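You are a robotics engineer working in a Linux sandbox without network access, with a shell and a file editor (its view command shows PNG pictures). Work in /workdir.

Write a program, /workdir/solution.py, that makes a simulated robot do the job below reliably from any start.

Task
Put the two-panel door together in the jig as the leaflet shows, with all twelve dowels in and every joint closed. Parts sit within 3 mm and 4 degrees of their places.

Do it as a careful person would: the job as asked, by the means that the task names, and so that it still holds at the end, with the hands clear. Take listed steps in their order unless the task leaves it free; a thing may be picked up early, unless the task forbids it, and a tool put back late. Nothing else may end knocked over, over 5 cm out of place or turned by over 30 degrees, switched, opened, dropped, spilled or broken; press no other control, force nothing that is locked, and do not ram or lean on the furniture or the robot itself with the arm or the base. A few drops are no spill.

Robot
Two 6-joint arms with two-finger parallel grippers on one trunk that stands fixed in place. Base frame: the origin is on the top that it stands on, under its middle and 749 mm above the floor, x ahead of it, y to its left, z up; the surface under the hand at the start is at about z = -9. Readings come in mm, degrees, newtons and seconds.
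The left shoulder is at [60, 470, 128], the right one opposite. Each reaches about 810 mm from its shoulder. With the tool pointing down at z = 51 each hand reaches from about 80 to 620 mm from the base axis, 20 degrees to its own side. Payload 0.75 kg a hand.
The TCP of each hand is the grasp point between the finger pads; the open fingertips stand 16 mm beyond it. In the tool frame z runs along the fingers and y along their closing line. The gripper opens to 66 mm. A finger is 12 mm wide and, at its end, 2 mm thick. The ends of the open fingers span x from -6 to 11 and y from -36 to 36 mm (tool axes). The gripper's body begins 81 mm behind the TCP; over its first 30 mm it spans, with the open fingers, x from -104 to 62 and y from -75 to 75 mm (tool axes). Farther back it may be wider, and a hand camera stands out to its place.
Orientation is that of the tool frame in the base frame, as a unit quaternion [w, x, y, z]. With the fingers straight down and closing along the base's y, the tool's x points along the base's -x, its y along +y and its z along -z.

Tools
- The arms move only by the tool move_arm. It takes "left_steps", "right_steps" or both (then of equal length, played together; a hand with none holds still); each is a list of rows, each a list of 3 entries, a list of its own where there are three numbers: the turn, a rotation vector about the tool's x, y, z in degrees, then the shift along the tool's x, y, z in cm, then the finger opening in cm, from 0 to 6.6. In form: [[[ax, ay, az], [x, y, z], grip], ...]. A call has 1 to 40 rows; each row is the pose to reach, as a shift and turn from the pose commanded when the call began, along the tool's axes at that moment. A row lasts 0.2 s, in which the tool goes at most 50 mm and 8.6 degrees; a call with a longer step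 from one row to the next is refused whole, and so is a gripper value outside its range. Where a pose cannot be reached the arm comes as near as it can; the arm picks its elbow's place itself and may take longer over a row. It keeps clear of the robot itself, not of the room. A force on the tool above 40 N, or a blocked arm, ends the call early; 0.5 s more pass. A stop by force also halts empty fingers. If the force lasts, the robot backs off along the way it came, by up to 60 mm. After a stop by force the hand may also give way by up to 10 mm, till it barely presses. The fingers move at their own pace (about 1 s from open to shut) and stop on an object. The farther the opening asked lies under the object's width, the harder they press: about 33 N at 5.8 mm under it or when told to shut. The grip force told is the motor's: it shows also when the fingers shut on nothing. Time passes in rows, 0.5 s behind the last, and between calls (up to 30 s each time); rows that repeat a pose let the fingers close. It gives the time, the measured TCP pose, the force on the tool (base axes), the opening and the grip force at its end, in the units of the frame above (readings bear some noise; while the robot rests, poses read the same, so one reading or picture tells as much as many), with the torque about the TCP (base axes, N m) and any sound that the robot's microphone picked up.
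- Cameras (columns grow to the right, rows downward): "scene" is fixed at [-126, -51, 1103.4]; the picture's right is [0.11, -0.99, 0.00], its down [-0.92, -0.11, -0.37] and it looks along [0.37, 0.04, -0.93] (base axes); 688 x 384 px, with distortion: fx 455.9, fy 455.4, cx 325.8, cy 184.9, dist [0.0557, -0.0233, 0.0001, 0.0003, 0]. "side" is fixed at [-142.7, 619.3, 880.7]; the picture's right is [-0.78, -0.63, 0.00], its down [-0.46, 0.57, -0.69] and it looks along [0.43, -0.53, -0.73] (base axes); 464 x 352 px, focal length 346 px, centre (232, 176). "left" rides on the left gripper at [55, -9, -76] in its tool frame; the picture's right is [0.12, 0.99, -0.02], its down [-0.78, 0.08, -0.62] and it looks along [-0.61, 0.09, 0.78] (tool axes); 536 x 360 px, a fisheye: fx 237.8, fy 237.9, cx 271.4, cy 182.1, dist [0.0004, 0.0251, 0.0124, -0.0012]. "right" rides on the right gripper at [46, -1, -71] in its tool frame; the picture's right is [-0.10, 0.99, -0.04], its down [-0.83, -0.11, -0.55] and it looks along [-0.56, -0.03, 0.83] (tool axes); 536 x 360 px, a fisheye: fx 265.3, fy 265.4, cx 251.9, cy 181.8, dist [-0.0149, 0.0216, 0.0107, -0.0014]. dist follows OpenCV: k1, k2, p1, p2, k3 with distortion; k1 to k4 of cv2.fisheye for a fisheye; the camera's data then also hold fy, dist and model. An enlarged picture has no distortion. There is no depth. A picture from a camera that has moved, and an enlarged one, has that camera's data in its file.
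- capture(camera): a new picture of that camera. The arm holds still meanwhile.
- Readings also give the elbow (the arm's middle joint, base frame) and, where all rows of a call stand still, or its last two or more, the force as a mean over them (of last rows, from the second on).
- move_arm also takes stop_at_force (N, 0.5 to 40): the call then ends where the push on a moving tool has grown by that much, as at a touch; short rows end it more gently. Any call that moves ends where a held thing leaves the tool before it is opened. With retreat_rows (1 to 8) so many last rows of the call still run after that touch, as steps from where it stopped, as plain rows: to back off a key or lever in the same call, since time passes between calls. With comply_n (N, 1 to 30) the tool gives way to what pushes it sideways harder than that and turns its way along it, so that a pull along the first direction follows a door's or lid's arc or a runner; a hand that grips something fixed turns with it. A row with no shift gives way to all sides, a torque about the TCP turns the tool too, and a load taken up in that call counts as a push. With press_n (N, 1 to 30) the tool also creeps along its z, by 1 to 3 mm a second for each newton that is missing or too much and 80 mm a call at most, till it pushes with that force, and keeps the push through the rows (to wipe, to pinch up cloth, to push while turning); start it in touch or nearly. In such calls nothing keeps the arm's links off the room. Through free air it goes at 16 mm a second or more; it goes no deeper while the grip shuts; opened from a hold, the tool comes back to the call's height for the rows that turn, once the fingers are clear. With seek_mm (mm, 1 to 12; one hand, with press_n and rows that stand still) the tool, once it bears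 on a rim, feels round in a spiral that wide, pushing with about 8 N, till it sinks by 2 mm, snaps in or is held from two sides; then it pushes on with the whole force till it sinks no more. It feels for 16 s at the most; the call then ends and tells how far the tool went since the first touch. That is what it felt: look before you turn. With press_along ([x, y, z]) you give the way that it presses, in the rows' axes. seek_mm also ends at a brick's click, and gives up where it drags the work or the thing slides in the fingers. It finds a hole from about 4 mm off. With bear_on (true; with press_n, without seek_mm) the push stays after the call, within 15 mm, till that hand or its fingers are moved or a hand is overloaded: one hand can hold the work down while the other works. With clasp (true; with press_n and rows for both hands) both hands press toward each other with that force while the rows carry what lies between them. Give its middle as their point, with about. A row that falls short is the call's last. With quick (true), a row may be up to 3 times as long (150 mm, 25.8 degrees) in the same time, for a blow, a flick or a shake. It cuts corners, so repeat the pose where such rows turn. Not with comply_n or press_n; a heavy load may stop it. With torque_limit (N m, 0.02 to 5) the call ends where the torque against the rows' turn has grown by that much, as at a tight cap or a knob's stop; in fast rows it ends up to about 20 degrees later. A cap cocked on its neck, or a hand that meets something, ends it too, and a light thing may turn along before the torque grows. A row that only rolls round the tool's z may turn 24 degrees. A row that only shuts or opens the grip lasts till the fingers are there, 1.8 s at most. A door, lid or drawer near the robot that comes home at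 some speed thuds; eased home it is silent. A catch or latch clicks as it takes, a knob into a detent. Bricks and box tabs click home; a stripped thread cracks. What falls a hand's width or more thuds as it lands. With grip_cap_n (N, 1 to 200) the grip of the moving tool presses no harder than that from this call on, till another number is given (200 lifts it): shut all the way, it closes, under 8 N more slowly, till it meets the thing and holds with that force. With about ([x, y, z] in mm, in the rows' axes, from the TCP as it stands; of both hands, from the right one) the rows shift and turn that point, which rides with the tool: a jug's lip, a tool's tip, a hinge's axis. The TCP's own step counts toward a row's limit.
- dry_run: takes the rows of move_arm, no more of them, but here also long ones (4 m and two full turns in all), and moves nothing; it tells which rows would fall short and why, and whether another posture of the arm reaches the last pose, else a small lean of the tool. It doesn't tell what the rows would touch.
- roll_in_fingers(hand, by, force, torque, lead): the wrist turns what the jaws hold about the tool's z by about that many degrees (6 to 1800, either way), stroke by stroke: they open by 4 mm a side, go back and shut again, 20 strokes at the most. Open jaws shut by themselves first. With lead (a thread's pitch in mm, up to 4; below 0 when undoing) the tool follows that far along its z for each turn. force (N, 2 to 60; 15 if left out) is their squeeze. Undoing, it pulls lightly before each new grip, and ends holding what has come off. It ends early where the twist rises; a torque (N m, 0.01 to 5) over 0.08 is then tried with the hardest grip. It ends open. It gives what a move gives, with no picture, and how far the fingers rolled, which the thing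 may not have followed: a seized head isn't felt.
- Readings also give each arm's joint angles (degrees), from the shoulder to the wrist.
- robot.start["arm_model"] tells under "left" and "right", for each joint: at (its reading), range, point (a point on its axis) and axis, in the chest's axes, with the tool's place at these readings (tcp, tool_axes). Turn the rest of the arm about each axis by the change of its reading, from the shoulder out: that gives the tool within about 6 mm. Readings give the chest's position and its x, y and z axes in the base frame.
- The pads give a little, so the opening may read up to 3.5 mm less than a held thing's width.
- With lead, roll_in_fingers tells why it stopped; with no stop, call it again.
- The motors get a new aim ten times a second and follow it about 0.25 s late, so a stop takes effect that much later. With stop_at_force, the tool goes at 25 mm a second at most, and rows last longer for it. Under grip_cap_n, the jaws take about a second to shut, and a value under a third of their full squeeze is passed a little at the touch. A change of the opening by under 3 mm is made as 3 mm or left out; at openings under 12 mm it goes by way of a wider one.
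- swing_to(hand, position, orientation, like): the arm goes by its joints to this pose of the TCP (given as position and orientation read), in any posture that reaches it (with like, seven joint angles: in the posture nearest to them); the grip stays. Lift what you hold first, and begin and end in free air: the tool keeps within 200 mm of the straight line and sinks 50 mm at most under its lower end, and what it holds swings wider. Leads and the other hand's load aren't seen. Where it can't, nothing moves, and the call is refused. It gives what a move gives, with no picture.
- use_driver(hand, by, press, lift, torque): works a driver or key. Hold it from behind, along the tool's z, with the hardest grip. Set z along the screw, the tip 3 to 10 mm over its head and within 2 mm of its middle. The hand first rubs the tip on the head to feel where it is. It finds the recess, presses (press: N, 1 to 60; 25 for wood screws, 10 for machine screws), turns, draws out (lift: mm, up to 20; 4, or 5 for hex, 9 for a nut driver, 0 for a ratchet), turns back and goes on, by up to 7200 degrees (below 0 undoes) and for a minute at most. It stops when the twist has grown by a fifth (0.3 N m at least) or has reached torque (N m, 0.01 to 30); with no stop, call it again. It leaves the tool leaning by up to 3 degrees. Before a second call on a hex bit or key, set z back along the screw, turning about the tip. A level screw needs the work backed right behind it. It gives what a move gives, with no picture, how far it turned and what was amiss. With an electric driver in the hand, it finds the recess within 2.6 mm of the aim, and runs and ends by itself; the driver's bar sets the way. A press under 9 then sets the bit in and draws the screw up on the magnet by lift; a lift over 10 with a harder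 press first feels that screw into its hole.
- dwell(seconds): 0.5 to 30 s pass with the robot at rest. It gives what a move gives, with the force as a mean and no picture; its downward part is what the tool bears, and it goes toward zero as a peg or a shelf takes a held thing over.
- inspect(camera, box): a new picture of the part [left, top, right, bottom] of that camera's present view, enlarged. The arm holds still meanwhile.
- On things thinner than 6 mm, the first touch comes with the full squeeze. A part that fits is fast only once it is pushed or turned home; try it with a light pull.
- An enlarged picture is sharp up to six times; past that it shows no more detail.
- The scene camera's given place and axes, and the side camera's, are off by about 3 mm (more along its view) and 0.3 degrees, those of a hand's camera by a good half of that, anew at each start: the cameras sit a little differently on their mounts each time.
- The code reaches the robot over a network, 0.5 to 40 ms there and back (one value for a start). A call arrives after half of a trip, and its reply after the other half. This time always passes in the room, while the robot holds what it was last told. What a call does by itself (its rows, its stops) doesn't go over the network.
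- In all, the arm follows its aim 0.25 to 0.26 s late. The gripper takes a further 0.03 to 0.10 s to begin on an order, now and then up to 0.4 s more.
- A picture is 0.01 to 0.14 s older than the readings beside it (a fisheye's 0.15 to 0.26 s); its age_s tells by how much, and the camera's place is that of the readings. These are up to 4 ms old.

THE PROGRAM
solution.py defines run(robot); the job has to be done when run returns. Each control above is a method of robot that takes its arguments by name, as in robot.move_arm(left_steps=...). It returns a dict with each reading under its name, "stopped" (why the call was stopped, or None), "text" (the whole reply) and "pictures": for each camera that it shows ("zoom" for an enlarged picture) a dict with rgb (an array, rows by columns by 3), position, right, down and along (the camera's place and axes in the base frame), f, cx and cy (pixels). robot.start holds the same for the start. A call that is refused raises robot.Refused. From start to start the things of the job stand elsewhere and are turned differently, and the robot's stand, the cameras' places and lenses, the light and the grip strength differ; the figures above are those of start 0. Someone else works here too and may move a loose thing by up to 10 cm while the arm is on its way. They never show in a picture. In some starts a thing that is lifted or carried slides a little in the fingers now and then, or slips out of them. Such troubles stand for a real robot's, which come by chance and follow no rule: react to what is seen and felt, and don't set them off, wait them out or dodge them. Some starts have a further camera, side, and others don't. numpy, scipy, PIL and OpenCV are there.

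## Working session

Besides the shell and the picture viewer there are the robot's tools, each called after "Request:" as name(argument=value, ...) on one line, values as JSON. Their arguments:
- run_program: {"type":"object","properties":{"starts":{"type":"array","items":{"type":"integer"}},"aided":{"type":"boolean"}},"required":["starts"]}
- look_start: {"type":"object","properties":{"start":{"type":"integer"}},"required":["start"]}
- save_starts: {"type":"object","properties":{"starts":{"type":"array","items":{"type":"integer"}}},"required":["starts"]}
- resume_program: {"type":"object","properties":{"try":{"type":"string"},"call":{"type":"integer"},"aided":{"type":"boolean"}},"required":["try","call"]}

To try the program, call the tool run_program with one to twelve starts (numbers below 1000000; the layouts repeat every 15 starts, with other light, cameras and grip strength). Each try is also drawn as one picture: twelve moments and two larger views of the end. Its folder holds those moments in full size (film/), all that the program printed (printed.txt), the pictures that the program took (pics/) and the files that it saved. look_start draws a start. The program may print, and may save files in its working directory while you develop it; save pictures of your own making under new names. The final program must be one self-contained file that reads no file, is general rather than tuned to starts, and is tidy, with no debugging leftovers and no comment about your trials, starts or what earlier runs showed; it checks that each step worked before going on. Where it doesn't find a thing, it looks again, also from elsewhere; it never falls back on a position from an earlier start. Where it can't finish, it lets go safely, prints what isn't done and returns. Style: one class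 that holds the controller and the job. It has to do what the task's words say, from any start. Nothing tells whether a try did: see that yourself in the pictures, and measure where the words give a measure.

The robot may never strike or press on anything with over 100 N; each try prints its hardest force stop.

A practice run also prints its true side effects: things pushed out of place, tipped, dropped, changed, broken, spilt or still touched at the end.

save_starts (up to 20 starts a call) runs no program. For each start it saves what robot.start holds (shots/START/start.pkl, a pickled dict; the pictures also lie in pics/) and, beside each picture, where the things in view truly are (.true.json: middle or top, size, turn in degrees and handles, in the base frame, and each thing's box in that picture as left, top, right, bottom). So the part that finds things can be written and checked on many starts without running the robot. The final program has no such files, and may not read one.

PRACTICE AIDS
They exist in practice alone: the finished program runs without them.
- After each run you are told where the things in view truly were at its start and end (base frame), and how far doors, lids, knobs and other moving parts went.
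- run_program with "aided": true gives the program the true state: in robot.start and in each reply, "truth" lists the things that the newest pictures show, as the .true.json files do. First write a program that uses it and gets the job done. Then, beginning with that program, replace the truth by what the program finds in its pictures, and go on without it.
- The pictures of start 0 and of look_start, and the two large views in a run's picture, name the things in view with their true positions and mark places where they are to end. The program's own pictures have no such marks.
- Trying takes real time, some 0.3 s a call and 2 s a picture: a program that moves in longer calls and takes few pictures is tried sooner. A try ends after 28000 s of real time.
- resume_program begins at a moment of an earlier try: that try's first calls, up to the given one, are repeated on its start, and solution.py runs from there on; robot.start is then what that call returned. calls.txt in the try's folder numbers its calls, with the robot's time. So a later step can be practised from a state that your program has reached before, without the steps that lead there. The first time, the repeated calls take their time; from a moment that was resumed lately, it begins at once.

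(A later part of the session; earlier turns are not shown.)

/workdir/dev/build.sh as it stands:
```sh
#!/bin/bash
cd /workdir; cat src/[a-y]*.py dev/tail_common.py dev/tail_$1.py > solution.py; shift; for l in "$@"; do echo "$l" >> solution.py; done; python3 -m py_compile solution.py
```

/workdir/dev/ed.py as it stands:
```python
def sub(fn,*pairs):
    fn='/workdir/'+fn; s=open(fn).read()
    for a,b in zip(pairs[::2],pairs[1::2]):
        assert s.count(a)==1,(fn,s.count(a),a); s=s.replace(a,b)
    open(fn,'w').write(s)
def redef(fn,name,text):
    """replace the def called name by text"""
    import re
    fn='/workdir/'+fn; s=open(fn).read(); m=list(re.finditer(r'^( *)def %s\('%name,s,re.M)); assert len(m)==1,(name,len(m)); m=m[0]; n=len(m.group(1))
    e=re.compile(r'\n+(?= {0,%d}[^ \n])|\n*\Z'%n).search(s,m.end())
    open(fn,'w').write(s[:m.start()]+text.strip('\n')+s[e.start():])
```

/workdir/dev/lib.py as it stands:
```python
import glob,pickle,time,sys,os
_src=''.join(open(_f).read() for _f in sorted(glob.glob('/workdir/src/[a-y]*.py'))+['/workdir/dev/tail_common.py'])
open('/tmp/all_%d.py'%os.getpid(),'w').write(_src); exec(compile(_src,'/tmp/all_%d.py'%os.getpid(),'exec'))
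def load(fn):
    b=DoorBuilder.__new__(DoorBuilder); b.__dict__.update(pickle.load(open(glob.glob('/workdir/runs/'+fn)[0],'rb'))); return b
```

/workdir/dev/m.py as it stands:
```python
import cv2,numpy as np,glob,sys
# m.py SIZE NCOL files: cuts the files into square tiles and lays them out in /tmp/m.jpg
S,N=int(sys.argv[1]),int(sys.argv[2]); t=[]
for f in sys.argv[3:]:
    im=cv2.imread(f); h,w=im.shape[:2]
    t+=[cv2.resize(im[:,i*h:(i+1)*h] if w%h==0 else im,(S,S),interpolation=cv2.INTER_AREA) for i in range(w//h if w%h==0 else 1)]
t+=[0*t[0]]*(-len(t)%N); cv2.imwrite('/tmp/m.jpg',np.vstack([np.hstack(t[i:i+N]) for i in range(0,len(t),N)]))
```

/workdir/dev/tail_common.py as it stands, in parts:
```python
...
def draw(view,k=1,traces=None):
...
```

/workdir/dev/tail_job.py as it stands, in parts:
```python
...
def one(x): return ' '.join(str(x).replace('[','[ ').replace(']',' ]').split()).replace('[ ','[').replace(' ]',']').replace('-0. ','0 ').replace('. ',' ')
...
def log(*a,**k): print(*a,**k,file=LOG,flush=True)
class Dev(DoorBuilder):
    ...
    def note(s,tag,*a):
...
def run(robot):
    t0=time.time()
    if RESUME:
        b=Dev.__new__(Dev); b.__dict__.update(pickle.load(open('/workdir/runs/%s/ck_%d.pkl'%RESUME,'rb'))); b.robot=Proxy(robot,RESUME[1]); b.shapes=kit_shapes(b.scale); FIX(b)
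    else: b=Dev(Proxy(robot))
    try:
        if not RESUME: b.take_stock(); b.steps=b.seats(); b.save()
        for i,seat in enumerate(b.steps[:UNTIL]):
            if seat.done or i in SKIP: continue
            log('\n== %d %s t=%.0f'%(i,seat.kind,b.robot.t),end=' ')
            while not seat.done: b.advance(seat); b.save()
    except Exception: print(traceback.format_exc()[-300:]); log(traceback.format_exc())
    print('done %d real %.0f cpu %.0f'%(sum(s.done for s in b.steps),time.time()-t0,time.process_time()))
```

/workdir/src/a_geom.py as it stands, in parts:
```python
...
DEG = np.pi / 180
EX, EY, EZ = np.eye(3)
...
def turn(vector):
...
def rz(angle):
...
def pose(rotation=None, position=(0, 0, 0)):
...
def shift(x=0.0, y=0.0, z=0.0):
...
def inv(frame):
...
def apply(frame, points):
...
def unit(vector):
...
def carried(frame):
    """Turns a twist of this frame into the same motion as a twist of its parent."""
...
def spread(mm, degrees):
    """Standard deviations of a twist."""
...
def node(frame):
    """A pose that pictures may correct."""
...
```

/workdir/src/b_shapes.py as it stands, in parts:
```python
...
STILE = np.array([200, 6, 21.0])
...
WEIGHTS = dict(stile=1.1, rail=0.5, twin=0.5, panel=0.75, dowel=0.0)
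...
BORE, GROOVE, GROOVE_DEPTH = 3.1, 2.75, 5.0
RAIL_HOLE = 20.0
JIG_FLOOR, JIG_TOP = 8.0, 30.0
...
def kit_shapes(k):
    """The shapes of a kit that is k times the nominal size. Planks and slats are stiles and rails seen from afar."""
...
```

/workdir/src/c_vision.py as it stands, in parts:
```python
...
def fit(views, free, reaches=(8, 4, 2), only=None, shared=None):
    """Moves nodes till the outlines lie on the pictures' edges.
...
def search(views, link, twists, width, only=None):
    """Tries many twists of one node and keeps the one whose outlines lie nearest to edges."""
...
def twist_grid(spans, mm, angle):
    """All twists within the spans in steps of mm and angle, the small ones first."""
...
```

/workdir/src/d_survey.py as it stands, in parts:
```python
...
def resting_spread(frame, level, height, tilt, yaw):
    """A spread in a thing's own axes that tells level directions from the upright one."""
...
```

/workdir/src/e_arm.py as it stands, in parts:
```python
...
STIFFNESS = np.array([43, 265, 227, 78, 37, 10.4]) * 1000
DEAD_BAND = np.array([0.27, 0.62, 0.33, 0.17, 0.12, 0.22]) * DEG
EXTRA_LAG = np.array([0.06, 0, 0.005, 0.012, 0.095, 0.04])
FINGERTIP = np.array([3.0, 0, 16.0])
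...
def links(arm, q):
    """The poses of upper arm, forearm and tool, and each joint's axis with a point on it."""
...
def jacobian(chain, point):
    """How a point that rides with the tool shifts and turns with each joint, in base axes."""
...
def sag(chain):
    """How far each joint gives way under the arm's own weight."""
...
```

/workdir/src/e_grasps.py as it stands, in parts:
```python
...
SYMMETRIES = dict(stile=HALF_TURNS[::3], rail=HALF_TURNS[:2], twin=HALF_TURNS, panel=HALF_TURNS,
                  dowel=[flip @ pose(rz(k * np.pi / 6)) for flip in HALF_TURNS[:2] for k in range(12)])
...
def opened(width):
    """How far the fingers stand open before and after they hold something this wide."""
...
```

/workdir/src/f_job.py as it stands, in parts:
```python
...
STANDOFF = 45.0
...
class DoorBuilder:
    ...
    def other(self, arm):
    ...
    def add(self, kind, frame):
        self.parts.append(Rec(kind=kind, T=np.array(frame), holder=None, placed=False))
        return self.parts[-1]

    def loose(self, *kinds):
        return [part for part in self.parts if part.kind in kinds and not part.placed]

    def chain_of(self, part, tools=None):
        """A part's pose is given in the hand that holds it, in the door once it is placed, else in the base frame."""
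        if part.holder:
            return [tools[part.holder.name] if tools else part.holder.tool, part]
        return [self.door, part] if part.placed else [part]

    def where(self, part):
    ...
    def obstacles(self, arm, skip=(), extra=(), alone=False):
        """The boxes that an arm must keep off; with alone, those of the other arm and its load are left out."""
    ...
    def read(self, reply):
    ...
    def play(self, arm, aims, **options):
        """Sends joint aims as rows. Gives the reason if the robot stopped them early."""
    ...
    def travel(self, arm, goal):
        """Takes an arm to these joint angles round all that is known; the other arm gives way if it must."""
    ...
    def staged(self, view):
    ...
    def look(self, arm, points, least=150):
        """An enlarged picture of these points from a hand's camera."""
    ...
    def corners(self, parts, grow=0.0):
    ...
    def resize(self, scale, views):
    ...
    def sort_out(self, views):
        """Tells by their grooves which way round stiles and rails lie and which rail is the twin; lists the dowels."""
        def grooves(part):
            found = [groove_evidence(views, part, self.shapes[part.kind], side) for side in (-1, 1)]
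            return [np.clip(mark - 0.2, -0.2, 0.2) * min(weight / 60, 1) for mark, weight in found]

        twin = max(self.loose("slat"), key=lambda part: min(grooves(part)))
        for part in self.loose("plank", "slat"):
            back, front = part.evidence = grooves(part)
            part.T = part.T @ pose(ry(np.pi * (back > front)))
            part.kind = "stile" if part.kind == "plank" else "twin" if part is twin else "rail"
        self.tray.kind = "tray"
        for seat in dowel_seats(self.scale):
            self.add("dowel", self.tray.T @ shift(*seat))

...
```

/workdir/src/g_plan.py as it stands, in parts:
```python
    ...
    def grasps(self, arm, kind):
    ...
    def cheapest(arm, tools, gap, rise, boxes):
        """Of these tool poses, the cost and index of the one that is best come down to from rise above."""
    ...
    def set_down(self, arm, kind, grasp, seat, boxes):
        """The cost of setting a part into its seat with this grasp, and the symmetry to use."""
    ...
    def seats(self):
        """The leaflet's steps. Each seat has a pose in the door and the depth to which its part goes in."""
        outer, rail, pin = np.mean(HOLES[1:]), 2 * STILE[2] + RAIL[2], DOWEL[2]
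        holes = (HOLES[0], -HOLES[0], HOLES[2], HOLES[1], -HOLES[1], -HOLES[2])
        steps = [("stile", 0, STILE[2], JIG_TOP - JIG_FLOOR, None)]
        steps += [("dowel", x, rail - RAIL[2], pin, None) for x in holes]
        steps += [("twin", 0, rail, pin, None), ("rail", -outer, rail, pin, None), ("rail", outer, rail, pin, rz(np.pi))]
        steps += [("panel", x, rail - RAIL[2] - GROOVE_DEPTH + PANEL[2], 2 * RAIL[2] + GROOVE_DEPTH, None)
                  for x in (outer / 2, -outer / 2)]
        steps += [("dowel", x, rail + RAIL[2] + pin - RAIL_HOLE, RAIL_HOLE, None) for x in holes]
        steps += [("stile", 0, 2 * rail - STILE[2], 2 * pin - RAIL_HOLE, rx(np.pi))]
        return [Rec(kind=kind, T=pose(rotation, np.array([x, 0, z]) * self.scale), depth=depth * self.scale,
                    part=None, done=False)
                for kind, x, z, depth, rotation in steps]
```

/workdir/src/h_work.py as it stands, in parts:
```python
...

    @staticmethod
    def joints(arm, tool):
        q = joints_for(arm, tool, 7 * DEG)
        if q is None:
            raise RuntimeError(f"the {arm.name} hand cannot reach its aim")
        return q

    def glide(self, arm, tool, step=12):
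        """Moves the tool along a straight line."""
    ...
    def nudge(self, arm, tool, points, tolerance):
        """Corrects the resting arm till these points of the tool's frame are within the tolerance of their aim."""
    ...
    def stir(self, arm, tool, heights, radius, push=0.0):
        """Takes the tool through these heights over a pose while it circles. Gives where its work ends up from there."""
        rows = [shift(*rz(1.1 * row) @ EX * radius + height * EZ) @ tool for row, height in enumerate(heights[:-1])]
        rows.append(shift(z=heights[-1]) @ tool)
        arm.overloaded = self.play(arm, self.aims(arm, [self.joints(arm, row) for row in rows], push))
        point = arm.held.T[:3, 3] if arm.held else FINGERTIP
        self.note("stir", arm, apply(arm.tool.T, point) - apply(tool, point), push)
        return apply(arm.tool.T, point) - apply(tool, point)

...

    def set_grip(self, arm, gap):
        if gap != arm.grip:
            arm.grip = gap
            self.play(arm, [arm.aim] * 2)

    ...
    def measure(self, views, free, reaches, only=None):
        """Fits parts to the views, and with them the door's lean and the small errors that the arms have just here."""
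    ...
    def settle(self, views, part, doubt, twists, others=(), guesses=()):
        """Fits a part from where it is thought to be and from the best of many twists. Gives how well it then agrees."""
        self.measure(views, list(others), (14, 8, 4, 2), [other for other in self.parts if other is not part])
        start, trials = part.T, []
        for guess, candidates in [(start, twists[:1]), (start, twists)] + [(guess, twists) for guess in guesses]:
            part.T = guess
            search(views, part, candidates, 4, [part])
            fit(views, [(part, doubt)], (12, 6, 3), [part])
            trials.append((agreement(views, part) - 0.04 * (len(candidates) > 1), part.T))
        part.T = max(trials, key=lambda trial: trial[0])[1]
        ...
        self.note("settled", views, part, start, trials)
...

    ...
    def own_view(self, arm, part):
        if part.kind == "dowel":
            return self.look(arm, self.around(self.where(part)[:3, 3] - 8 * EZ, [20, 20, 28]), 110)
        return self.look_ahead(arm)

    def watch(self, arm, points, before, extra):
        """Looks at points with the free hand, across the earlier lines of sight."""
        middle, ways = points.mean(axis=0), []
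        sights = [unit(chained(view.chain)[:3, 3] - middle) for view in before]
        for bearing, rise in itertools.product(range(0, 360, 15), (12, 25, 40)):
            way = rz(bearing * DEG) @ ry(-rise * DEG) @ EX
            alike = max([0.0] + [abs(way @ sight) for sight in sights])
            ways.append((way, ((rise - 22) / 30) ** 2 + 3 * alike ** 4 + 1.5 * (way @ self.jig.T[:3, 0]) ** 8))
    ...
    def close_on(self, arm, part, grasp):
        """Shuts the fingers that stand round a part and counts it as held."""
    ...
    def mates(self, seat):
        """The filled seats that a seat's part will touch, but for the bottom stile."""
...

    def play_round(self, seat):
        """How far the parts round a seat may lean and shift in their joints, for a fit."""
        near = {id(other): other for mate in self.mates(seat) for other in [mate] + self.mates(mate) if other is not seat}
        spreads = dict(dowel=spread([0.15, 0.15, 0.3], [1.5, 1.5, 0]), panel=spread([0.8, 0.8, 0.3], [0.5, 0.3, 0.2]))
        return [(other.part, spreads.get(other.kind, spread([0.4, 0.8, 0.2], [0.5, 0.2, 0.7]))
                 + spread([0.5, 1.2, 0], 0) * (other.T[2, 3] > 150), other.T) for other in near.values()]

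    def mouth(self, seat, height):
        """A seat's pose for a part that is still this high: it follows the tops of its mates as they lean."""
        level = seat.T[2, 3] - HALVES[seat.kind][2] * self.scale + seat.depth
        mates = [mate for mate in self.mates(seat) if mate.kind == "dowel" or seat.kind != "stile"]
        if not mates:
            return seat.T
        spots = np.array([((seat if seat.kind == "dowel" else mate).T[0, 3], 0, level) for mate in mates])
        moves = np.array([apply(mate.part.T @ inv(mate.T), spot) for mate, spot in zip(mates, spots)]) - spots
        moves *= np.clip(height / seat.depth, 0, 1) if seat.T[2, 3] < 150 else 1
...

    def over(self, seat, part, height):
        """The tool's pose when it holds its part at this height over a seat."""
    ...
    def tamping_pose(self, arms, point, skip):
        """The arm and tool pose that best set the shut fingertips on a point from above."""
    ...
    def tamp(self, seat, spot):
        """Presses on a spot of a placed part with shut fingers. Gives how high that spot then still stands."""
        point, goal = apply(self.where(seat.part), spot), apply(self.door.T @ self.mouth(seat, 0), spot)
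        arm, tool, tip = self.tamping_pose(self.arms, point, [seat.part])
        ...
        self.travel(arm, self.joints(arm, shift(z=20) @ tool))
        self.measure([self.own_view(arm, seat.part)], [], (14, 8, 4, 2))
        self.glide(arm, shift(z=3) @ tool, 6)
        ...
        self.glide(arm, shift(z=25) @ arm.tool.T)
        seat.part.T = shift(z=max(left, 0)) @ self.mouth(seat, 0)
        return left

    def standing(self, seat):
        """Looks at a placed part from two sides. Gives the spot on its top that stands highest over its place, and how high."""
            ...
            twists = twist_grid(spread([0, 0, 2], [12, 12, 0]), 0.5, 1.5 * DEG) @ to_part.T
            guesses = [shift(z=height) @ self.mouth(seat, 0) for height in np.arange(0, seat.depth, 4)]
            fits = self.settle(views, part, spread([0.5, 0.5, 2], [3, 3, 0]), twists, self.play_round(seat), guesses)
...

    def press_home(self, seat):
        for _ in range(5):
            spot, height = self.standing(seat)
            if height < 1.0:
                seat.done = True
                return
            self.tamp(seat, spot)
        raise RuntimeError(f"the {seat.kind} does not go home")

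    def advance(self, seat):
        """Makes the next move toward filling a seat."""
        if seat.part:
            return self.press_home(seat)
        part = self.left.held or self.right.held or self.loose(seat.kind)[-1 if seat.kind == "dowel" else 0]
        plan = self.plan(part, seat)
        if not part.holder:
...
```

```bash
cd /workdir && python3 - <<'E'
import sys; sys.path.insert(0,'dev')
from ed import *
redef('src/f_job.py','aims','''
    def aims(self, arm, path, forces=0.0):
        """What to ask of the soft joints so that they follow a path against weight and friction and exert forces."""
        out, before = [], arm.q
        point, weight = (arm.held.T[:3, 3], WEIGHTS[arm.held.kind]) if arm.held else (FINGERTIP, 0.0)
        for q, after, force in zip(path, list(path[1:]) + [path[-1]], np.zeros((len(path), 3)) + forces):
            chain = links(arm, q)
            droop = sag(chain) - (force + weight * EZ) @ jacobian(chain, apply(chain.tool, point))[:3] / STIFFNESS
            arm.heading = np.clip(arm.heading + (q - before) / (0.06 * DEG), -1, 1)
            out.append(q - arm.offsets - droop + arm.bias + arm.heading * DEAD_BAND + EXTRA_LAG * (after - q) / 0.2)
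            before = q
        return out
''')
sub('src/h_work.py','[self.joints(arm, row) for row in rows], push))','[self.joints(arm, row) for row in rows], -push * EZ))')
E
cat > /tmp/x.py <<'E'
def FIX(b):
    # A: pinch again and wiggle
    seat=b.steps[17]; part=seat.part; arm=b.right
    b.standing(seat)
    tool=arm.tool.T.copy(); top=apply(b.where(part),EZ*17.5*b.scale)
    tool[:3,3]+=top-12*EZ-apply(tool,FINGERTIP)
    b.glide(arm,tool,5); b.close_on(arm,part,Rec(T=inv(b.where(part))@tool,width=5.6))
    for radius in (0.6,1.5,3):
        log('\nA r',radius,end=' ')
        for f in (4,6,8,8):
            left=b.where(part)[2,3]-(b.door.T@seat.T)[2,3]
            if left>1: b.stir(arm,b.over(seat,part,0),np.full(7,max(left-3,-1)),radius,f)
    b.play(arm,b.aims(arm,[arm.q]))
    part.T, part.holder, arm.held = inv(b.door.T) @ b.where(part), None, None
    b.set_grip(arm,17); b.glide(arm,shift(z=25)@arm.tool.T); b.standing(seat)
    for n,mode in ((13,'circle'),(15,'aim')):
        seat=b.steps[n]; spot,h=b.standing(seat)
        point, goal = apply(b.where(seat.part), spot), apply(b.door.T @ b.mouth(seat, 0), spot)
        arm, tool, tip = b.tamping_pose(b.arms, point, [seat.part])
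        b.set_grip(arm, 0.0); b.travel(arm, b.joints(arm, shift(z=20) @ tool))
        v=b.own_view(arm, seat.part); b.measure([v], [], (14, 8, 4, 2))
        b.glide(arm, shift(z=3) @ tool, 6); b.nudge(arm, shift(z=3) @ tool, tip, 0.8)
        b.stir(arm, tool, [1, -1, -2], 0); t0=arm.tool.T; p0=apply(t0,tip)
        o=b.other(arm); cv2.imwrite('touch%d.jpg'%n,draw(b.look(o,b.corners([seat.part],15),90)))
        ch=links(arm,arm.q); J=jacobian(ch,p0)[:3]; log('\nC',one(J@np.diag(1/STIFFNESS)@J.T))
        for f in (8,11,14,14,17,17,20,20,24,24):
            d=apply(arm.tool.T,tip)-p0
            if d[2]<-h+0.5: break
            q=b.joints(arm,shift(z=d[2])@t0)
            if mode=='circle': F=[(rz(1.1*r)@EX*0.12*(r<6)-EZ)*f for r in range(7)]
            else: F=[(-d*[1,1,0]/(h+14+d[2])*0.8-EZ)*f]*2
            b.play(arm,b.aims(arm,[q]*len(F),np.array(F)))
            log(mode,f,one((apply(arm.tool.T,tip)-p0).round(1)),'%.0f'%arm.force[2],end=' ')
        cv2.imwrite('touch%db.jpg'%n,draw(b.look(o,b.corners([seat.part],15),90)))
        b.glide(arm, shift(z=25) @ arm.tool.T); b.standing(seat)
UNTIL=0
E
dev/build.sh job "RESUME=('028_start1',820)" "$(cat /tmp/x.py)"
```

```text
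(no output)
```

Request:
resume_program(try="028_start1", call=820, aided=true)

```text
start 1: the program ran to its end; ended at 1840 s after 86 calls; force stops 0; side effects: the hand isn't clear of pd dowel10; picture: runs/030_start1/film.png
truly, at the start (base frame, mm): door stile middle [377.0, 22.0, 8.0], turned -98.0 degrees; door stile middle [199.0, 49.0, 8.0], turned -95.0 degrees; single-grooved rail middle [321.0, 267.0, 13.0], turned -103.0 degrees; twin-grooved rail middle [316.0, 354.0, 13.0], turned -92.0 degrees; single-grooved rail middle [334.0, 436.0, 13.0], turned -111.0 degrees; door panel middle [331.0, -344.0, 93.0], turned -95.0 degrees; door panel middle [396.0, -349.0, 93.0], turned -95.0 degrees; fluted dowel middle [201.0, -262.0, 21.0], turned -95.0 degrees; fluted dowel middle [199.0, -290.0, 21.0], turned -95.0 degrees; fluted dowel middle [197.0, -318.0, 21.0], turned -95.0 degrees; fluted dowel middle [194.0, -346.0, 21.0], turned -95.0 degrees; fluted dowel middle [192.0, -374.0, 21.0], turned -95.0 degrees; fluted dowel middle [190.0, -402.0, 21.0], turned -95.0 degrees; fluted dowel middle [233.0, -265.0, 21.0], turned -95.0 degrees; fluted dowel middle [231.0, -293.0, 21.0], turned -95.0 degrees; fluted dowel middle [228.0, -321.0, 21.0], turned -95.0 degrees
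truly, at the end (base frame, mm): door stile middle [377.0, 22.0, 8.0], turned -98.0 degrees; door stile middle [295.0, 6.0, 27.0], turned 85.0 degrees; single-grooved rail middle [309.0, 173.0, 131.0], turned -95.0 degrees; twin-grooved rail middle [295.0, 7.0, 131.0], turned -94.0 degrees; single-grooved rail middle [282.0, -162.0, 131.0], turned 85.0 degrees; door panel middle [289.0, -79.0, 130.0], turned -95.0 degrees; door panel middle [302.0, 91.0, 130.0], turned -95.0 degrees; fluted dowel middle [296.0, 18.0, 212.0], turned -178.0 degrees; fluted dowel middle [310.0, 183.0, 212.0], turned 8.0 degrees; fluted dowel middle [284.0, -153.0, 212.0], turned 171.0 degrees; fluted dowel middle [295.0, 0.0, 212.0], turned 117.0 degrees; fluted dowel middle [308.0, 165.0, 226.0], turned -35.0 degrees; fluted dowel middle [282.0, -172.0, 223.0], turned 166.0 degrees; door leaflet middle [618.0, 335.0, 136.0], turned -102.0 degrees
done 18 real 278 cpu 13
```

```bash
cd /workdir && cat runs/030_start1/log.txt; python3 dev/m.py 400 4 runs/030_start1/touch*.jpg
```

```text
#825 standing 0.95 [0.97 0.93 0.71 0.74 0.82 0.93 0.93] d [0.2 -0.2 0 0 0.1 0.] stands [[0 -0.6 14.]] 
A r 0.6 4/5[1 -0.1 13.6] 6/8[-0.4 0.3 12.8] 8/8[-0.1 0.1 12.1] 8/10[-0.9 0.3 11.3] 
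A r 1.5 4/8[0.2 0.5 11.] 6/9[-0.1 0.5 11.] 8/10[0.8 0.6 10.7] 8/9[-0.1 -0.1 9.7] 
A r 3 4/6[-0.1 0 9.6] 6/8[-0.1 0 9.3] 8/12[-0.8 0.3 9.1] 8/10[0 0.7 8.5] 
#848 standing 0.98 [0.97 0.94 0.76 0.83 0.94 0.94 0.76] d [-0.8 1 1.3 -0.9 1.8 -0.] stands [[0.8 0.9 10.1]] 
#856 standing 0.98 [0.98 0.7 0.61 0.7 0.74 0.94 0.71] d [0.2 -0.1 0.3 0.2 -0.3 0.] stands [[0.3 -0.8 12.8]] 0/4[-0.3 -0.6 1.5] 
C [[5.91 2.3 0.15] [2.3 2.42 -0.36] [0.15 -0.36 1.76]]
circle 8 [-5.6 2 -1.2] 9 circle 11 [2.7 3.1 -1.9] 11 circle 14 [-3.4 2.9 -2.8] 18 circle 14 [2.3 3.2 -3.] 14 circle 17 [-2.1 5 -3.2] 17 circle 17 [-3.3 2.8 -11.8] 11 circle 20 [-5 6.4 -13.9] 13 
#881 standing 0.72 [0.3 0.37 0.77 0.54 0.42 0.34 0.31] d [2.4 2.4 -14.4 -11.8 9.6 -0.1] stands [[5.4 5.2 -2.]] 
#889 standing 0.80 [0.73 0.74 0.55 0.63 0.61 0.79 0.67] d [0.6 3.1 0.8 -6.1 5.3 -0.3] stands [[1.8 5.3 12.9]] 0/2[-0.1 -1 -2.3] 
C [[3.05 1.28 0.04] [1.28 2.47 -0.05] [0.04 -0.05 0.95]]
aim 8 [-0.5 0.6 -2.8] 1 aim 11 [-1.1 1.5 -7.5] 3 aim 14 [-0.3 0.7 -13.7] 3 
#906 standing 0.92 [0.37 0.61 0.75 0.74 0.8 0.89 0.6] d [-1.1 -4.3 0.4 6.9 -4.7 -0.1] stands [[-0.7 -0.9 14.1]] 
```

View /tmp/m.jpg

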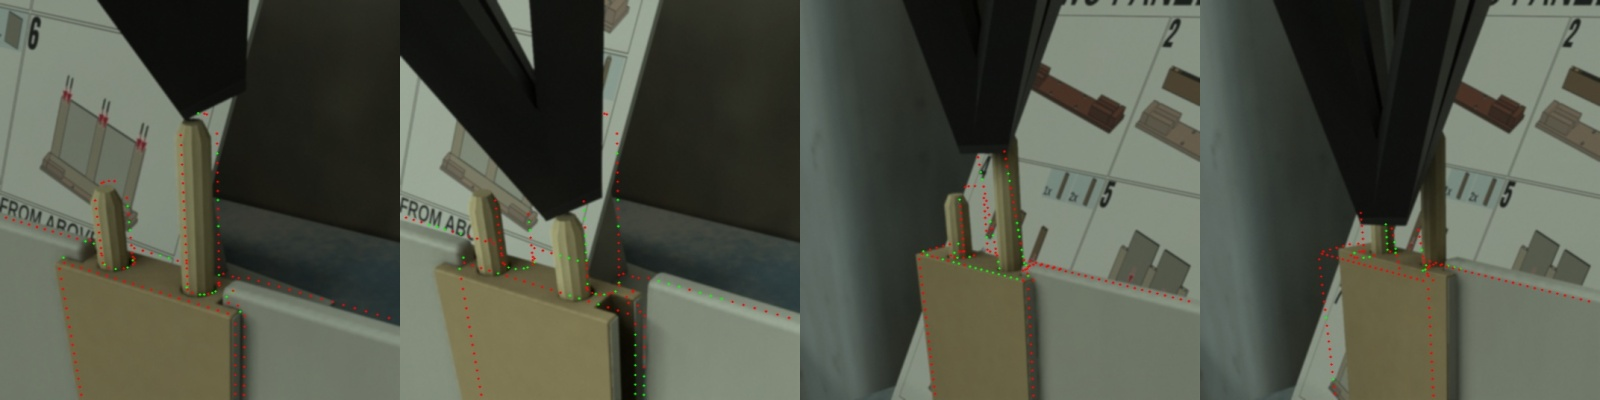

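```bash
cd /workdir && cat > /tmp/x.py <<'E'
def FIX(b):
  for n,mode in ((17,'twist'),(13,'rock')):
    seat=b.steps[n]; part=seat.part; arm=b.right
    b.standing(seat)
    boxes=b.obstacles(arm,skip=[part],alone=True)
    c,tw_,g=min((b.set_down(arm,'dowel',g,seat,boxes)+(g,) for g in b.grasps(arm,'dowel')),key=lambda o:o[0])
    part.T=part.T@pose(rz(-np.arctan2(part.T[1,0],part.T[0,0]))); g=Rec(T=tw_@g.T,width=g.width)
    b.set_grip(arm,17); b.travel(arm,b.joints(arm,shift(z=25)@b.where(part)@g.T))
    b.measure([b.own_view(arm,part)],[],(14,8,4,2))
    b.glide(arm,b.where(part)@g.T,5); b.close_on(arm,part,g)
    log('\n',mode,one(arm.tool.T[:3,2]),end=' ')
    for f in (4,6,6,8,8,10,10,12,12):
        left=b.where(part)[2,3]-(b.door.T@seat.T)[2,3]
        if left<1: break
        tool=b.over(seat,part,left-2); pivot=apply(b.door.T@seat.T,EZ*0)
        axis,amp=(EZ,7) if mode=='twist' else (unit(np.cross(EZ,tool[:3,1])),1.3)
        rows=[pose(turn(axis*a*amp*DEG),pivot)@shift(*-pivot)@tool for a in (0,1,2,3,2,1,0,-1,-2,-3,-2,-1,0)]
        b.play(arm,b.aims(arm,[b.joints(arm,r) for r in rows],-f*EZ))
        log('%d/%.0f'%(f,arm.force[2]),one((b.where(part)-b.door.T@seat.T)[:3,3].round(1)),end=' ')
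    b.play(arm,b.aims(arm,[arm.q]))
    part.T, part.holder, arm.held = inv(b.door.T) @ b.where(part), None, None
    b.set_grip(arm,17); b.glide(arm,shift(z=25)@arm.tool.T); b.standing(seat)
UNTIL=0
E
dev/build.sh job "RESUME=('028_start1',820)" "$(cat /tmp/x.py)"
```

```text
(no output)
```

Request:
resume_program(try="028_start1", call=820, aided=true)

```text
start 1: the program ran to its end; ended at 1799 s after 63 calls; force stops 0; side effects: the hand isn't clear of pd dowel9; picture: runs/031_start1/film.png
truly, at the start (base frame, mm): door stile middle [377.0, 22.0, 8.0], turned -98.0 degrees; door stile middle [199.0, 49.0, 8.0], turned -95.0 degrees; single-grooved rail middle [321.0, 267.0, 13.0], turned -103.0 degrees; twin-grooved rail middle [316.0, 354.0, 13.0], turned -92.0 degrees; single-grooved rail middle [334.0, 436.0, 13.0], turned -111.0 degrees; door panel middle [331.0, -344.0, 93.0], turned -95.0 degrees; door panel middle [396.0, -349.0, 93.0], turned -95.0 degrees; fluted dowel middle [201.0, -262.0, 21.0], turned -95.0 degrees; fluted dowel middle [199.0, -290.0, 21.0], turned -95.0 degrees; fluted dowel middle [197.0, -318.0, 21.0], turned -95.0 degrees; fluted dowel middle [194.0, -346.0, 21.0], turned -95.0 degrees; fluted dowel middle [192.0, -374.0, 21.0], turned -95.0 degrees; fluted dowel middle [190.0, -402.0, 21.0], turned -95.0 degrees; fluted dowel middle [233.0, -265.0, 21.0], turned -95.0 degrees; fluted dowel middle [231.0, -293.0, 21.0], turned -95.0 degrees; fluted dowel middle [228.0, -321.0, 21.0], turned -95.0 degrees
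truly, at the end (base frame, mm): door stile middle [377.0, 22.0, 8.0], turned -98.0 degrees; door stile middle [295.0, 5.0, 27.0], turned 85.0 degrees; single-grooved rail middle [308.0, 172.0, 131.0], turned -95.0 degrees; twin-grooved rail middle [295.0, 5.0, 131.0], turned -94.0 degrees; single-grooved rail middle [281.0, -162.0, 131.0], turned 86.0 degrees; door panel middle [288.0, -79.0, 130.0], turned -95.0 degrees; door panel middle [302.0, 89.0, 130.0], turned -95.0 degrees; fluted dowel middle [296.0, 15.0, 212.0], turned -178.0 degrees; fluted dowel middle [282.0, -152.0, 212.0], turned 172.0 degrees; fluted dowel middle [294.0, -4.0, 214.0], turned 115.0 degrees; fluted dowel middle [308.0, 163.0, 226.0], turned -35.0 degrees; fluted dowel middle [280.0, -171.0, 215.0], turned 155.0 degrees; door leaflet middle [618.0, 335.0, 136.0], turned -102.0 degrees
done 18 real 257 cpu 8
```

```bash
cd /workdir && cat runs/031_start1/log.txt
```

```text
#825 standing 0.96 [0.97 0.93 0.72 0.73 0.79 0.93 0.93] d [0.1 -0.2 0 0 0 -0.] stands [[0 -0.6 14.]] 
 twist [0 0.01 -1.] 4/5 [-0.1 0 12.4] 6/6 [-0.5 -0.2 10.5] 6/6 [-0.5 0.3 8.9] 8/7 [-1.4 0.8 6.7] 8/6 [-0.9 0.3 5.] 10/8 [-1.6 0.6 2.] 10/9 [-1.8 0.1 -0.2] 
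#852 standing 0.96 [0.48 0.83 0.92 0.92 0.68 0.58 0.55] d [0.1 -3.4 2.5 0.6 1.8 0.2] stands [[0.7 -0.8 2.6]] 
#858 standing 0.96 [0.95 0.91 0.73 0.73 0.85 0.91 0.91] d [0 0.1 0.1 0.3 -0.2 -0.] stands [[0.1 -0.6 12.6]] 
 rock [0.02 0.25 -0.97] 4/7 [-0.5 -0.5 12.] 6/7 [-0.5 -0.2 11.] 6/7 [-0.8 -0.7 10.4] 8/9 [-1.7 -1.4 9.6] 8/10 [-1.4 -1.1 8.7] 10/11 [-1.7 -1.9 6.6] 10/10 [-2.2 -1.9 4.4] 12/10 [-2 -2.2 0.8] 
#883 standing 0.82 [0.53 0.67 0.8 0.8 0.58 0.46 0.58] d [2.9 -3 0 1.1 0.2 -0.3] stands [[0.3 -1.4 0.9]] 
```

```bash
cd /workdir
python3 - <<'E'
import sys; sys.path.insert(0,'dev')
from ed import *
F='src/h_work.py'
sub('src/b_shapes.py','RAIL_HOLE = 20.0','RAIL_HOLE = 21.0')
sub('src/f_job.py','holder=None, placed=False))','holder=None, seat=None))','and not part.placed]','and not part.seat]',
 'return [self.door, part] if part.placed else [part]','return [self.door, part.seat.sway, part] if part.seat else [part]',
 'back, front = part.evidence = grooves(part)','back, front = grooves(part)')
sub('src/g_plan.py','''        return [Rec(kind=kind, T=pose(rotation, np.array([x, 0, z]) * self.scale), depth=depth * self.scale,
                    part=None, done=False)
                for kind, x, z, depth, rotation in steps]''','''        seats = [Rec(kind=kind, T=pose(rotation, np.array([x, 0, z]) * self.scale), depth=depth * self.scale,
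                     sway=node(np.eye(4)), part=None, done=False)
                 for kind, x, z, depth, rotation in steps]
        for seat in seats[12:18]:
            seat.sway = min(seats[7:10], key=lambda under: abs(under.T - seat.T)[0, 3]).sway
        return seats''',
'''Each seat has a pose in the door and the depth to which its part goes in."""''','''A seat has a pose in the door, a depth and a sway, which a rail shares with its top dowels."""''')
redef(F,'stir','''
    def stir(self, arm, tool, heights, radius=0.0, push=0.0, wring=(0, 0, 0)):
        """Takes the tool through these heights over a pose while it circles, or turns to and fro once by wring.

        Gives how far from that pose the held part, or else the fingertips, end up.
        """
        point = arm.held.T[:3, 3] if arm.held else FINGERTIP
        centre, rows = apply(tool, point), []
        for row, height in enumerate(heights, 1):
            aside = rz(1.1 * row) @ EX * radius * (row < len(heights))
            turned = turn(np.multiply(wring, np.sin(2 * np.pi * row / len(heights))))
            rows.append(self.joints(arm, pose(turned, centre + aside + height * EZ) @ shift(*-centre) @ tool))
        arm.overloaded = self.play(arm, self.aims(arm, rows, -push * EZ))
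        self.note("stir", arm, apply(arm.tool.T, point) - centre, push)
        return apply(arm.tool.T, point) - centre
''')
redef(F,'drive','''
    def drive(self, arm, tool, most, enough=0.5, wring=(0, 0, 0), way=-1):
        """Moves the tool down (or up) to a pose with as much force as it takes. Gives the way that is left."""
        left, force, steer = (tool[2, 3] - arm.tool.T[2, 3]) * way, 2.0, np.zeros(3)
        while left > enough and force <= most:
            heights = way * (min(left + 1, 3.5) * np.r_[0.5, np.ones(11 if np.any(wring) else 1)] - left)
            offset = self.stir(arm, shift(*steer) @ tool, heights, 0, -way * force, wring) + steer
            before, left = left, -way * offset[2]
            if arm.overloaded or np.hypot(*offset[:2]) > 4:
                break
            force += (1.5 + force / 4) * (before - left < 1.5)
            steer = np.clip(steer - 0.5 * offset * [1, 1, 0], -4, 4)
        return left
''')
redef(F,'measure','''
    def measure(self, views, free, reaches, only=None, seek=0.0):
        """Fits parts to the views, and with them the door's lean and the small errors that the arms have just here."""
        tools = [view.chain[0] for view in views] + [arm.tool for arm in self.arms if arm.held]
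        free = list({id(tool): (tool, spread(0.7, 0.12), tool.T) for tool in tools}.values()) + list(free)
        if self.steps[0].done:
            free.append((self.door, spread([0.6, 0.2, 0.2], [0.5, 0.03, 0.06]), self.jig.T @ shift(z=JIG_FLOOR * self.scale)))
        for view in views if seek else []:
            slips = twist_grid(spread([seek, seek, 0], 0), 0.5, 1) @ carried(view.chain[1].T).T
            search([self.staged(view)], view.chain[0], slips, 3, only)
        fit([self.staged(view) for view in views], free, reaches, only)
        for arm in self.arms:
            arm.base = arm.tool.T @ inv(links(arm, arm.q).tool) @ arm.base
''')
sub(F,'self.measure(views, list(others), (14, 8, 4, 2), [other for other in self.parts if other is not part])',
 'self.measure(views, others, (10, 8, 4, 2), [other for other in self.parts if other is not part], 4)',
 'self.measure([self.own_view(arm, seat.part)], [], (14, 8, 4, 2))','self.measure([self.own_view(arm, seat.part)], [], (10, 8, 4, 2), seek=3)')
redef(F,'pick','''
    def take(self, arm, part, grasp):
        """Comes down on a part, with a last look at it, and shuts the fingers."""
        self.set_grip(arm, opened(grasp.width))
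        self.travel(arm, self.joints(arm, shift(z=STANDOFF) @ self.where(part) @ grasp.T))
        twists = twist_grid(resting_spread(part.T, 5, 0, 0, 0), 0.5, 1)
        if self.settle([self.own_view(arm, part)], part, resting_spread(part.T, 2, 0.7, 1.5, 1), twists) < 0.45:
            raise RuntimeError(f"the {part.kind} is not where it was")
        self.glide(arm, shift(z=16) @ self.where(part) @ grasp.T)
        self.glide(arm, self.where(part) @ grasp.T, 6)
        self.close_on(arm, part, grasp)

    def pick(self, arm, part, grasp):
        self.take(arm, part, grasp)
        start = arm.tool.T
        if part.kind == "dowel":
            self.glide(arm, shift(z=8) @ start, 4)
            if arm.tool.T[2, 3] < start[2, 3] + 4 and self.drive(arm, shift(z=16) @ start, 20, 1, self.wring(arm), 1) > 3:
                raise RuntimeError("the dowel does not come out")
        self.glide(arm, shift(z=STANDOFF) @ start, 8)
''')
sub(F,'    def set_grip(self, arm, gap):','''    @staticmethod
    def wring(arm):
        """The twist, with a little rocking, that frees a pinched dowel in a tight hole."""
        axes = arm.tool.T[:3, :3]
        return (axes[2, 2] ** 2 * 18 * EZ + 1.5 * np.cross(EZ, axes[:, 1])) * DEG

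    def set_grip(self, arm, gap):''')
redef(F,'play_round','''
    def play_round(self, seat):
        """How far the finished parts round a seat may lean and shift in their joints, for a fit."""
        near = {id(other): other for mate in self.mates(seat) for other in [mate] + self.mates(mate) if other is not seat}
        free = []
        for other in near.values():
            foot = carried(shift(other.T[0, 3], 0, 2 * STILE[2] * self.scale))
            if other.kind == "dowel":
                free.append((other.part, spread([0.15, 0.15, 1], [1.5, 1.5, 0]), other.T))
            else:
                free.append((other.sway, foot * spread([1.2 if other.kind == "panel" else 0.25, 0.25, 0.3], 0.6), np.eye(4)))
        return free
''')
sub(F,'apply(mate.part.T @ inv(mate.T), spot)','apply(mate.sway.T @ mate.part.T @ inv(mate.T), spot)',
'''        if part.kind == "dowel":
            self.drive(arm, self.over(seat, part, 0), 13, 1.0, 0.6)
            self.play(arm, self.aims(arm, [arm.q]))
        else:
            if part.kind == "panel":
                self.glide(arm, self.over(seat, part, 8), 6)
            self.drive(arm, self.over(seat, part, 0), 7, 1.0)
            self.play(arm, self.aims(arm, [arm.q]))
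        part.T, part.holder, arm.held = inv(self.door.T) @ self.where(part), None, None
        part.placed, seat.part = True, part
''','''        self.push_in(part, seat)

    def push_in(self, part, seat):
        """Pushes a started part as far as the fingers can and lets go."""
        arm = part.holder
        if part.kind == "panel":
            self.glide(arm, self.over(seat, part, 8), 6)
        if part.kind == "dowel":
            self.drive(arm, self.over(seat, part, 0), 13, 1.0, self.wring(arm))
        else:
            self.drive(arm, self.over(seat, part, 0), 10, 1.0)
        self.play(arm, self.aims(arm, [arm.q]))
        part.T, part.holder, arm.held = inv(self.door.T @ seat.sway.T) @ self.where(part), None, None
        part.seat, seat.part = seat, part
''',
'apply(self.door.T @ self.mouth(seat, 0), spot)','apply(self.door.T @ seat.sway.T @ seat.T, spot)',
'seat.part.T = shift(z=max(left, 0)) @ self.mouth(seat, 0)','seat.part.T = shift(z=max(left, 0)) @ seat.T',
'guesses = [shift(z=height) @ self.mouth(seat, 0) for','guesses = [shift(z=height) @ seat.T for')
redef(F,'press_home','''
    def press_home(self, seat):
        """Looks how far a placed part is in and, if need be, presses it on."""
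        spot, height = self.standing(seat)
        if height < (1.7 if seat.kind == "dowel" else 0.8):
            seat.done = True
        elif seat.kind == "dowel" and seat.depth - height < 10.5:
            options = [(self.set_down(arm, "dowel", grasp, seat, self.obstacles(arm, [seat.part], alone=True)), arm, grasp)
                       for arm in self.arms for grasp in self.grasps(arm, "dowel")]
            (_, twin), arm, grasp = min(options, key=lambda option: option[0][0])
            self.take(arm, seat.part, Rec(T=twin @ grasp.T, width=grasp.width))
            self.push_in(seat.part, seat)
        else:
            self.tamp(seat, spot)
''')
E
cat > /tmp/x.py <<'E'
def FIX(b):
    old=b.steps; b.steps=b.seats()
    for p in b.parts: p.seat=None
    for i,(s,o) in enumerate(zip(b.steps[:18],old)):
        s.part=o.part; o.part.seat=s; s.done=i not in (13,15,17)
        if s.done: s.part.T=s.T
E
dev/build.sh job "RESUME=('028_start1',820)" "$(cat /tmp/x.py)"; grep -n "placed" src/*.py | cut -c1-120
sed -i 's/while not seat.done: b.advance(seat); b.save()/for _ in range(9):\n                if not seat.done: b.advance(seat); b.save()\n            assert seat.done/' dev/tail_job.py; dev/build.sh job "RESUME=('028_start1',820)" "$(cat /tmp/x.py)"
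```

```text
src/f_job.py:42:        """A part's pose is given in the hand that holds it, in the door once it is placed, else in the 
src/h_work.py:288:        """Presses on a spot of a placed part with shut fingers. Gives how high that spot then still s
src/h_work.py:303:        """Looks at a placed part from two sides. Gives the spot on its top that stands highest over i
src/h_work.py:327:        """Looks how far a placed part is in and, if need be, presses it on."""
```

Request:
resume_program(try="028_start1", call=820, aided=true)

```text
start 1: the program ran to its end; ended at 2049 s after 151 calls; force stops 0; side effects: none; picture: runs/032_start1/film.png
truly, at the start (base frame, mm): door stile middle [377.0, 22.0, 8.0], turned -98.0 degrees; door stile middle [199.0, 49.0, 8.0], turned -95.0 degrees; single-grooved rail middle [321.0, 267.0, 13.0], turned -103.0 degrees; twin-grooved rail middle [316.0, 354.0, 13.0], turned -92.0 degrees; single-grooved rail middle [334.0, 436.0, 13.0], turned -111.0 degrees; door panel middle [331.0, -344.0, 93.0], turned -95.0 degrees; door panel middle [396.0, -349.0, 93.0], turned -95.0 degrees; fluted dowel middle [201.0, -262.0, 21.0], turned -95.0 degrees; fluted dowel middle [199.0, -290.0, 21.0], turned -95.0 degrees; fluted dowel middle [197.0, -318.0, 21.0], turned -95.0 degrees; fluted dowel middle [194.0, -346.0, 21.0], turned -95.0 degrees; fluted dowel middle [192.0, -374.0, 21.0], turned -95.0 degrees; fluted dowel middle [190.0, -402.0, 21.0], turned -95.0 degrees; fluted dowel middle [233.0, -265.0, 21.0], turned -95.0 degrees; fluted dowel middle [231.0, -293.0, 21.0], turned -95.0 degrees; fluted dowel middle [228.0, -321.0, 21.0], turned -95.0 degrees
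truly, at the end (base frame, mm): door stile middle [377.0, 22.0, 8.0], turned -98.0 degrees; door stile middle [295.0, 6.0, 27.0], turned 85.0 degrees; single-grooved rail middle [309.0, 173.0, 131.0], turned -96.0 degrees; twin-grooved rail middle [295.0, 6.0, 131.0], turned -95.0 degrees; single-grooved rail middle [281.0, -161.0, 131.0], turned 86.0 degrees; door panel middle [288.0, -78.0, 130.0], turned -95.0 degrees; door panel middle [302.0, 90.0, 130.0], turned -95.0 degrees; fluted dowel middle [296.0, 16.0, 212.0], turned -179.0 degrees; fluted dowel middle [282.0, -152.0, 212.0], turned 171.0 degrees; fluted dowel middle [294.0, -3.0, 212.0], turned 122.0 degrees; fluted dowel middle [280.0, -170.0, 212.0], turned 158.0 degrees
dvance(seat); b.save()
                      ~~~~~~~~~^^^^^^
  File "solution.py", line 1747, in advance
    plan = self.plan(part, seat)
  File "solution.py", line 1383, in plan
    raise RuntimeError(f"no grasp gets the {part.kind} to its place")
RuntimeError: no grasp gets the stile to its place

done 18 real 563 cpu 21
```

```bash
cd /workdir && cat runs/032_start1/log.txt
```

```text
== 13 dowel t=0 
#827 standing 0.97 [0.98 0.94 0.71 0.72 0.78 0.94 0.94] d [0.1 0.3 0.1 0 0 0.] stands [[0.3 -0.3 13.5]] 
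#831 take 0.95 [0.95 0.91] d [-0.4 0 0.5 -0.2 0.4 0.] 2/1[-1.2 -0.3 13.1] 4/2[-1.3 -1.1 11.6] 6/4[-2.3 -1.1 9.1] 6/4[-1.8 -0.9 6.5] 6/4[-2.5 -1.2 3.8] 6/7[-1.4 -0.9 1.2] 6/6[-2 -1.4 0.8] ck850 
#858 standing 0.98 [0.98 0.94 0.94 0.94 0.61 0.4 0.46] d [-0.6 -0.5 -0.6 -0.3 -0.2 0.] stands [[-0.3 0.1 0.2]] ck858 
== 15 dowel t=1754 
#865 standing 0.98 [0.92 0.94 0.71 0.74 0.77 0.88 0.94] d [0.1 -0.2 1 -0.2 0 0.] stands [[-0.3 0.3 14.3]] 
#869 take 0.90 [0.94 0.9] d [-0.1 0.1 -0.2 0.2 -0.3 -0.] 2/4[-0.2 0 13.] 4/5[-1.1 0.4 11.2] 4/5[-1.2 0.1 9.6] 4/5[-0.8 0.1 8.2] 6/7[-0.7 -0.3 6.3] 6/7[-0.6 -0.4 4.] 6/8[-0.7 -0.4 1.7] 6/8[-1.3 -0.2 0.9] ck884 
#892 standing 0.87 [0.7 0.67 0.67 0.82 0.77 0.69 0.54] d [0 -0.7 4 -0.1 -2 0.5] stands [[-0.3 -0.1 5.]] 0/2[0.1 -0.1 0.9] 2/7[0.7 -1 6.5] 4/10[-1.3 -0.4 6.4] 6/12[-1 -0.4 6.4] 10/14[-0.8 -0.3 6.3] 14/19[-0.2 -0.3 4.6] 14/19[-0.6 -0.7 2.7] 14/18[-0.2 -0.3 2.] 18/26[0.7 -0.2 1.4] 25/32[1.1 -0.3 1.3] ck909 
#915 standing 0.91 [0.9 0.86 0.86 0.67 0.6 0.5 0.4] d [0 0.1 -0.2 -1.6 -0.9 0.] stands [[-0.3 0.5 0.2]] ck915 
== 17 dowel t=1905 
#921 standing 0.98 [0.98 0.94 0.74 0.74 0.75 0.94 0.94] d [-0.1 -0.1 -0.1 -0.3 -0.5 -0.] stands [[-0.4 -0.5 14.8]] 
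#925 take 0.90 [0.9 0.86] d [-0.2 0.1 0.5 -0.2 0.5 -0.] 2/5[-0.2 -0.4 13.2] 2/6[1 0 11.4] 2/5[-0.9 0 10.4] 4/7[-0.7 0.3 8.4] 4/6[-0.2 -0.3 6.7] 4/7[-0.8 0.2 5.1] 4/7[-0.6 0 3.8] 6/9[-0.2 0 2.4] 10/12[-0.4 -0.5 2.3] ck941 
#949 standing 0.98 [0.89 0.94 0.71 0.94 0.94 0.61 0.58] d [0.9 -0.3 2.4 0.1 2.7 0.] stands [[0.7 0 4.7]] 0/5[0.7 -0.3 1.2] 2/6[0.8 0.4 6.9] 4/7[0.1 -0.2 6.8] 6/12[0.7 0.5 6.7] 10/14[-0.3 -0.3 6.2] 14/16[0.2 0.4 3.5] 14/15[-0.2 0 3.2] 18/23[-0.1 0.1 1.9] 25/30[0.5 0.1 1.7] ck965 
#971 standing 0.98 [0.98 0.94 0.94 0.94 0.6 0.45 0.48] d [0.3 0 -0.7 0.9 -1.1 0.] stands [[-0.1 -0.3 0.1]] ck971 
== 18 stile t=2050 Traceback (most recent call last):
  File "solution.py", line 1813, in run
    if not seat.done: b.advance(seat); b.save()
                      ~~~~~~~~~^^^^^^
  File "solution.py", line 1747, in advance
    plan = self.plan(part, seat)
  File "solution.py", line 1383, in plan
    raise RuntimeError(f"no grasp gets the {part.kind} to its place")
RuntimeError: no grasp gets the stile to its place
```

```bash
cd /workdir && ls shots | tr '\n' ' '; cat > /tmp/t.py <<'E'
exec(open('/workdir/dev/lib.py').read())
import json
for s in range(15):
    d=json.load(open(glob.glob('/workdir/shots/%d/pics/*scene.true.json'%s)[0]))
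    d=d if isinstance(d,list) else d.get('things',d)
    if s==0: print(str(d[0])[:300]); print(set(t['name'] for t in d))
    print(s,[(t['name'][5:10],[int(v) for v in t['middle'][:2]],t.get('turn',t.get('turned'))) for t in d if 'stile' in t['name'] or 'jig' in t['name']])
b=load('032_start1/ck_971*'); b.shapes=kit_shapes(b.scale)
seat=b.steps[18]; part=b.loose('stile')[0]
for arm in b.arms:
    boxes=b.obstacles(arm,skip=[part],alone=True)
    gs=b.grasps(arm,'stile'); 
    print(arm.name,len(gs),'goals',sum(b.set_down(arm,'stile',g,seat,boxes)[0]<np.inf for g in gs),'starts',sum(b.cheapest(arm,[t for t in [part.T@tw_@g.T for tw_ in SYMMETRIES['stile']] if t[2,2]<-0.4],opened(g.width),STANDOFF,boxes)[0]<np.inf for g in gs))
E
python3 /tmp/t.py
```

```text
0 1 10 11 12 13 14 2 3 4 5 6 7 8 9 {'name': 'door stile', 'centre': [368.0, -67.0, -1.0], 'size': [373.0, 11.0, 39.0], 'yaw': -94.0, 'tilt': 96, 'foot_top_z': [-9.0, 7.0], 'box': [285, 150, 427, 187]}
{'twin-grooved rail', 'fluted dowel', 'single-grooved rail', 'door stile', 'door panel'}Traceback (most recent call last):
  File "/tmp/t.py", line 7, in <module>
    print(s,[(t['name'][5:10],[int(v) for v in t['middle'][:2]],t.get('turn',t.get('turned'))) for t in d if 'stile' in t['name'] or 'jig' in t['name']])
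                                               ~^^^^^^^^^^
KeyError: 'middle'
```

```bash
cd /workdir && sed -i "s/t\['middle'\]/t['centre']/; s/t.get('turn',t.get('turned'))/t['yaw']/; s/(t\['name'\]\[5:10\],/(/; /if s==0/d" /tmp/t.py; python3 /tmp/t.py; python3 - <<'E'
import cv2,numpy as np,glob
t=[cv2.resize(cv2.imread(glob.glob('/workdir/shots/%d/pics/*scene.png'%s)[0])[40:300,90:560],None,fx=1.1,fy=1.1) for s in range(15)]
cv2.imwrite('/tmp/m.jpg',np.vstack([np.hstack(t[i:i+3]) for i in range(0,15,3)]))
E
```

```text
0 [([368, -67], -94.0), ([250, 0], -94.0)]
1 [([377, 22], -98.0), ([199, 49], -95.0)]
2 [([428, -43], -73.0), ([217, -56], -94.0)]
3 [([378, 1], -93.0), ([205, -15], -91.0)]
4 [([407, 44], -105.0), ([174, -4], -94.0)]
5 [([386, -18], -86.0), ([132, 24], -99.0)]
6 [([406, 9], -84.0), ([225, -40], -96.0)]
7 [([423, -42], -78.0), ([233, 10], -89.0)]
8 [([401, 5], -93.0), ([203, -45], -88.0)]
9 [([398, 37], -76.0), ([178, 33], -82.0)]
10 [([365, 50], -82.0), ([155, 22], -82.0)]
11 [([363, -48], -95.0), ([215, 43], -89.0)]
12 [([411, 48], -86.0), ([211, -21], -88.0)]
13 [([396, -54], -89.0), ([225, 3], -91.0)]
14 [([389, -57], -84.0), ([182, -5], -93.0)]
left 120 goals 20 starts 0
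right 120 goals 18 starts 0
```

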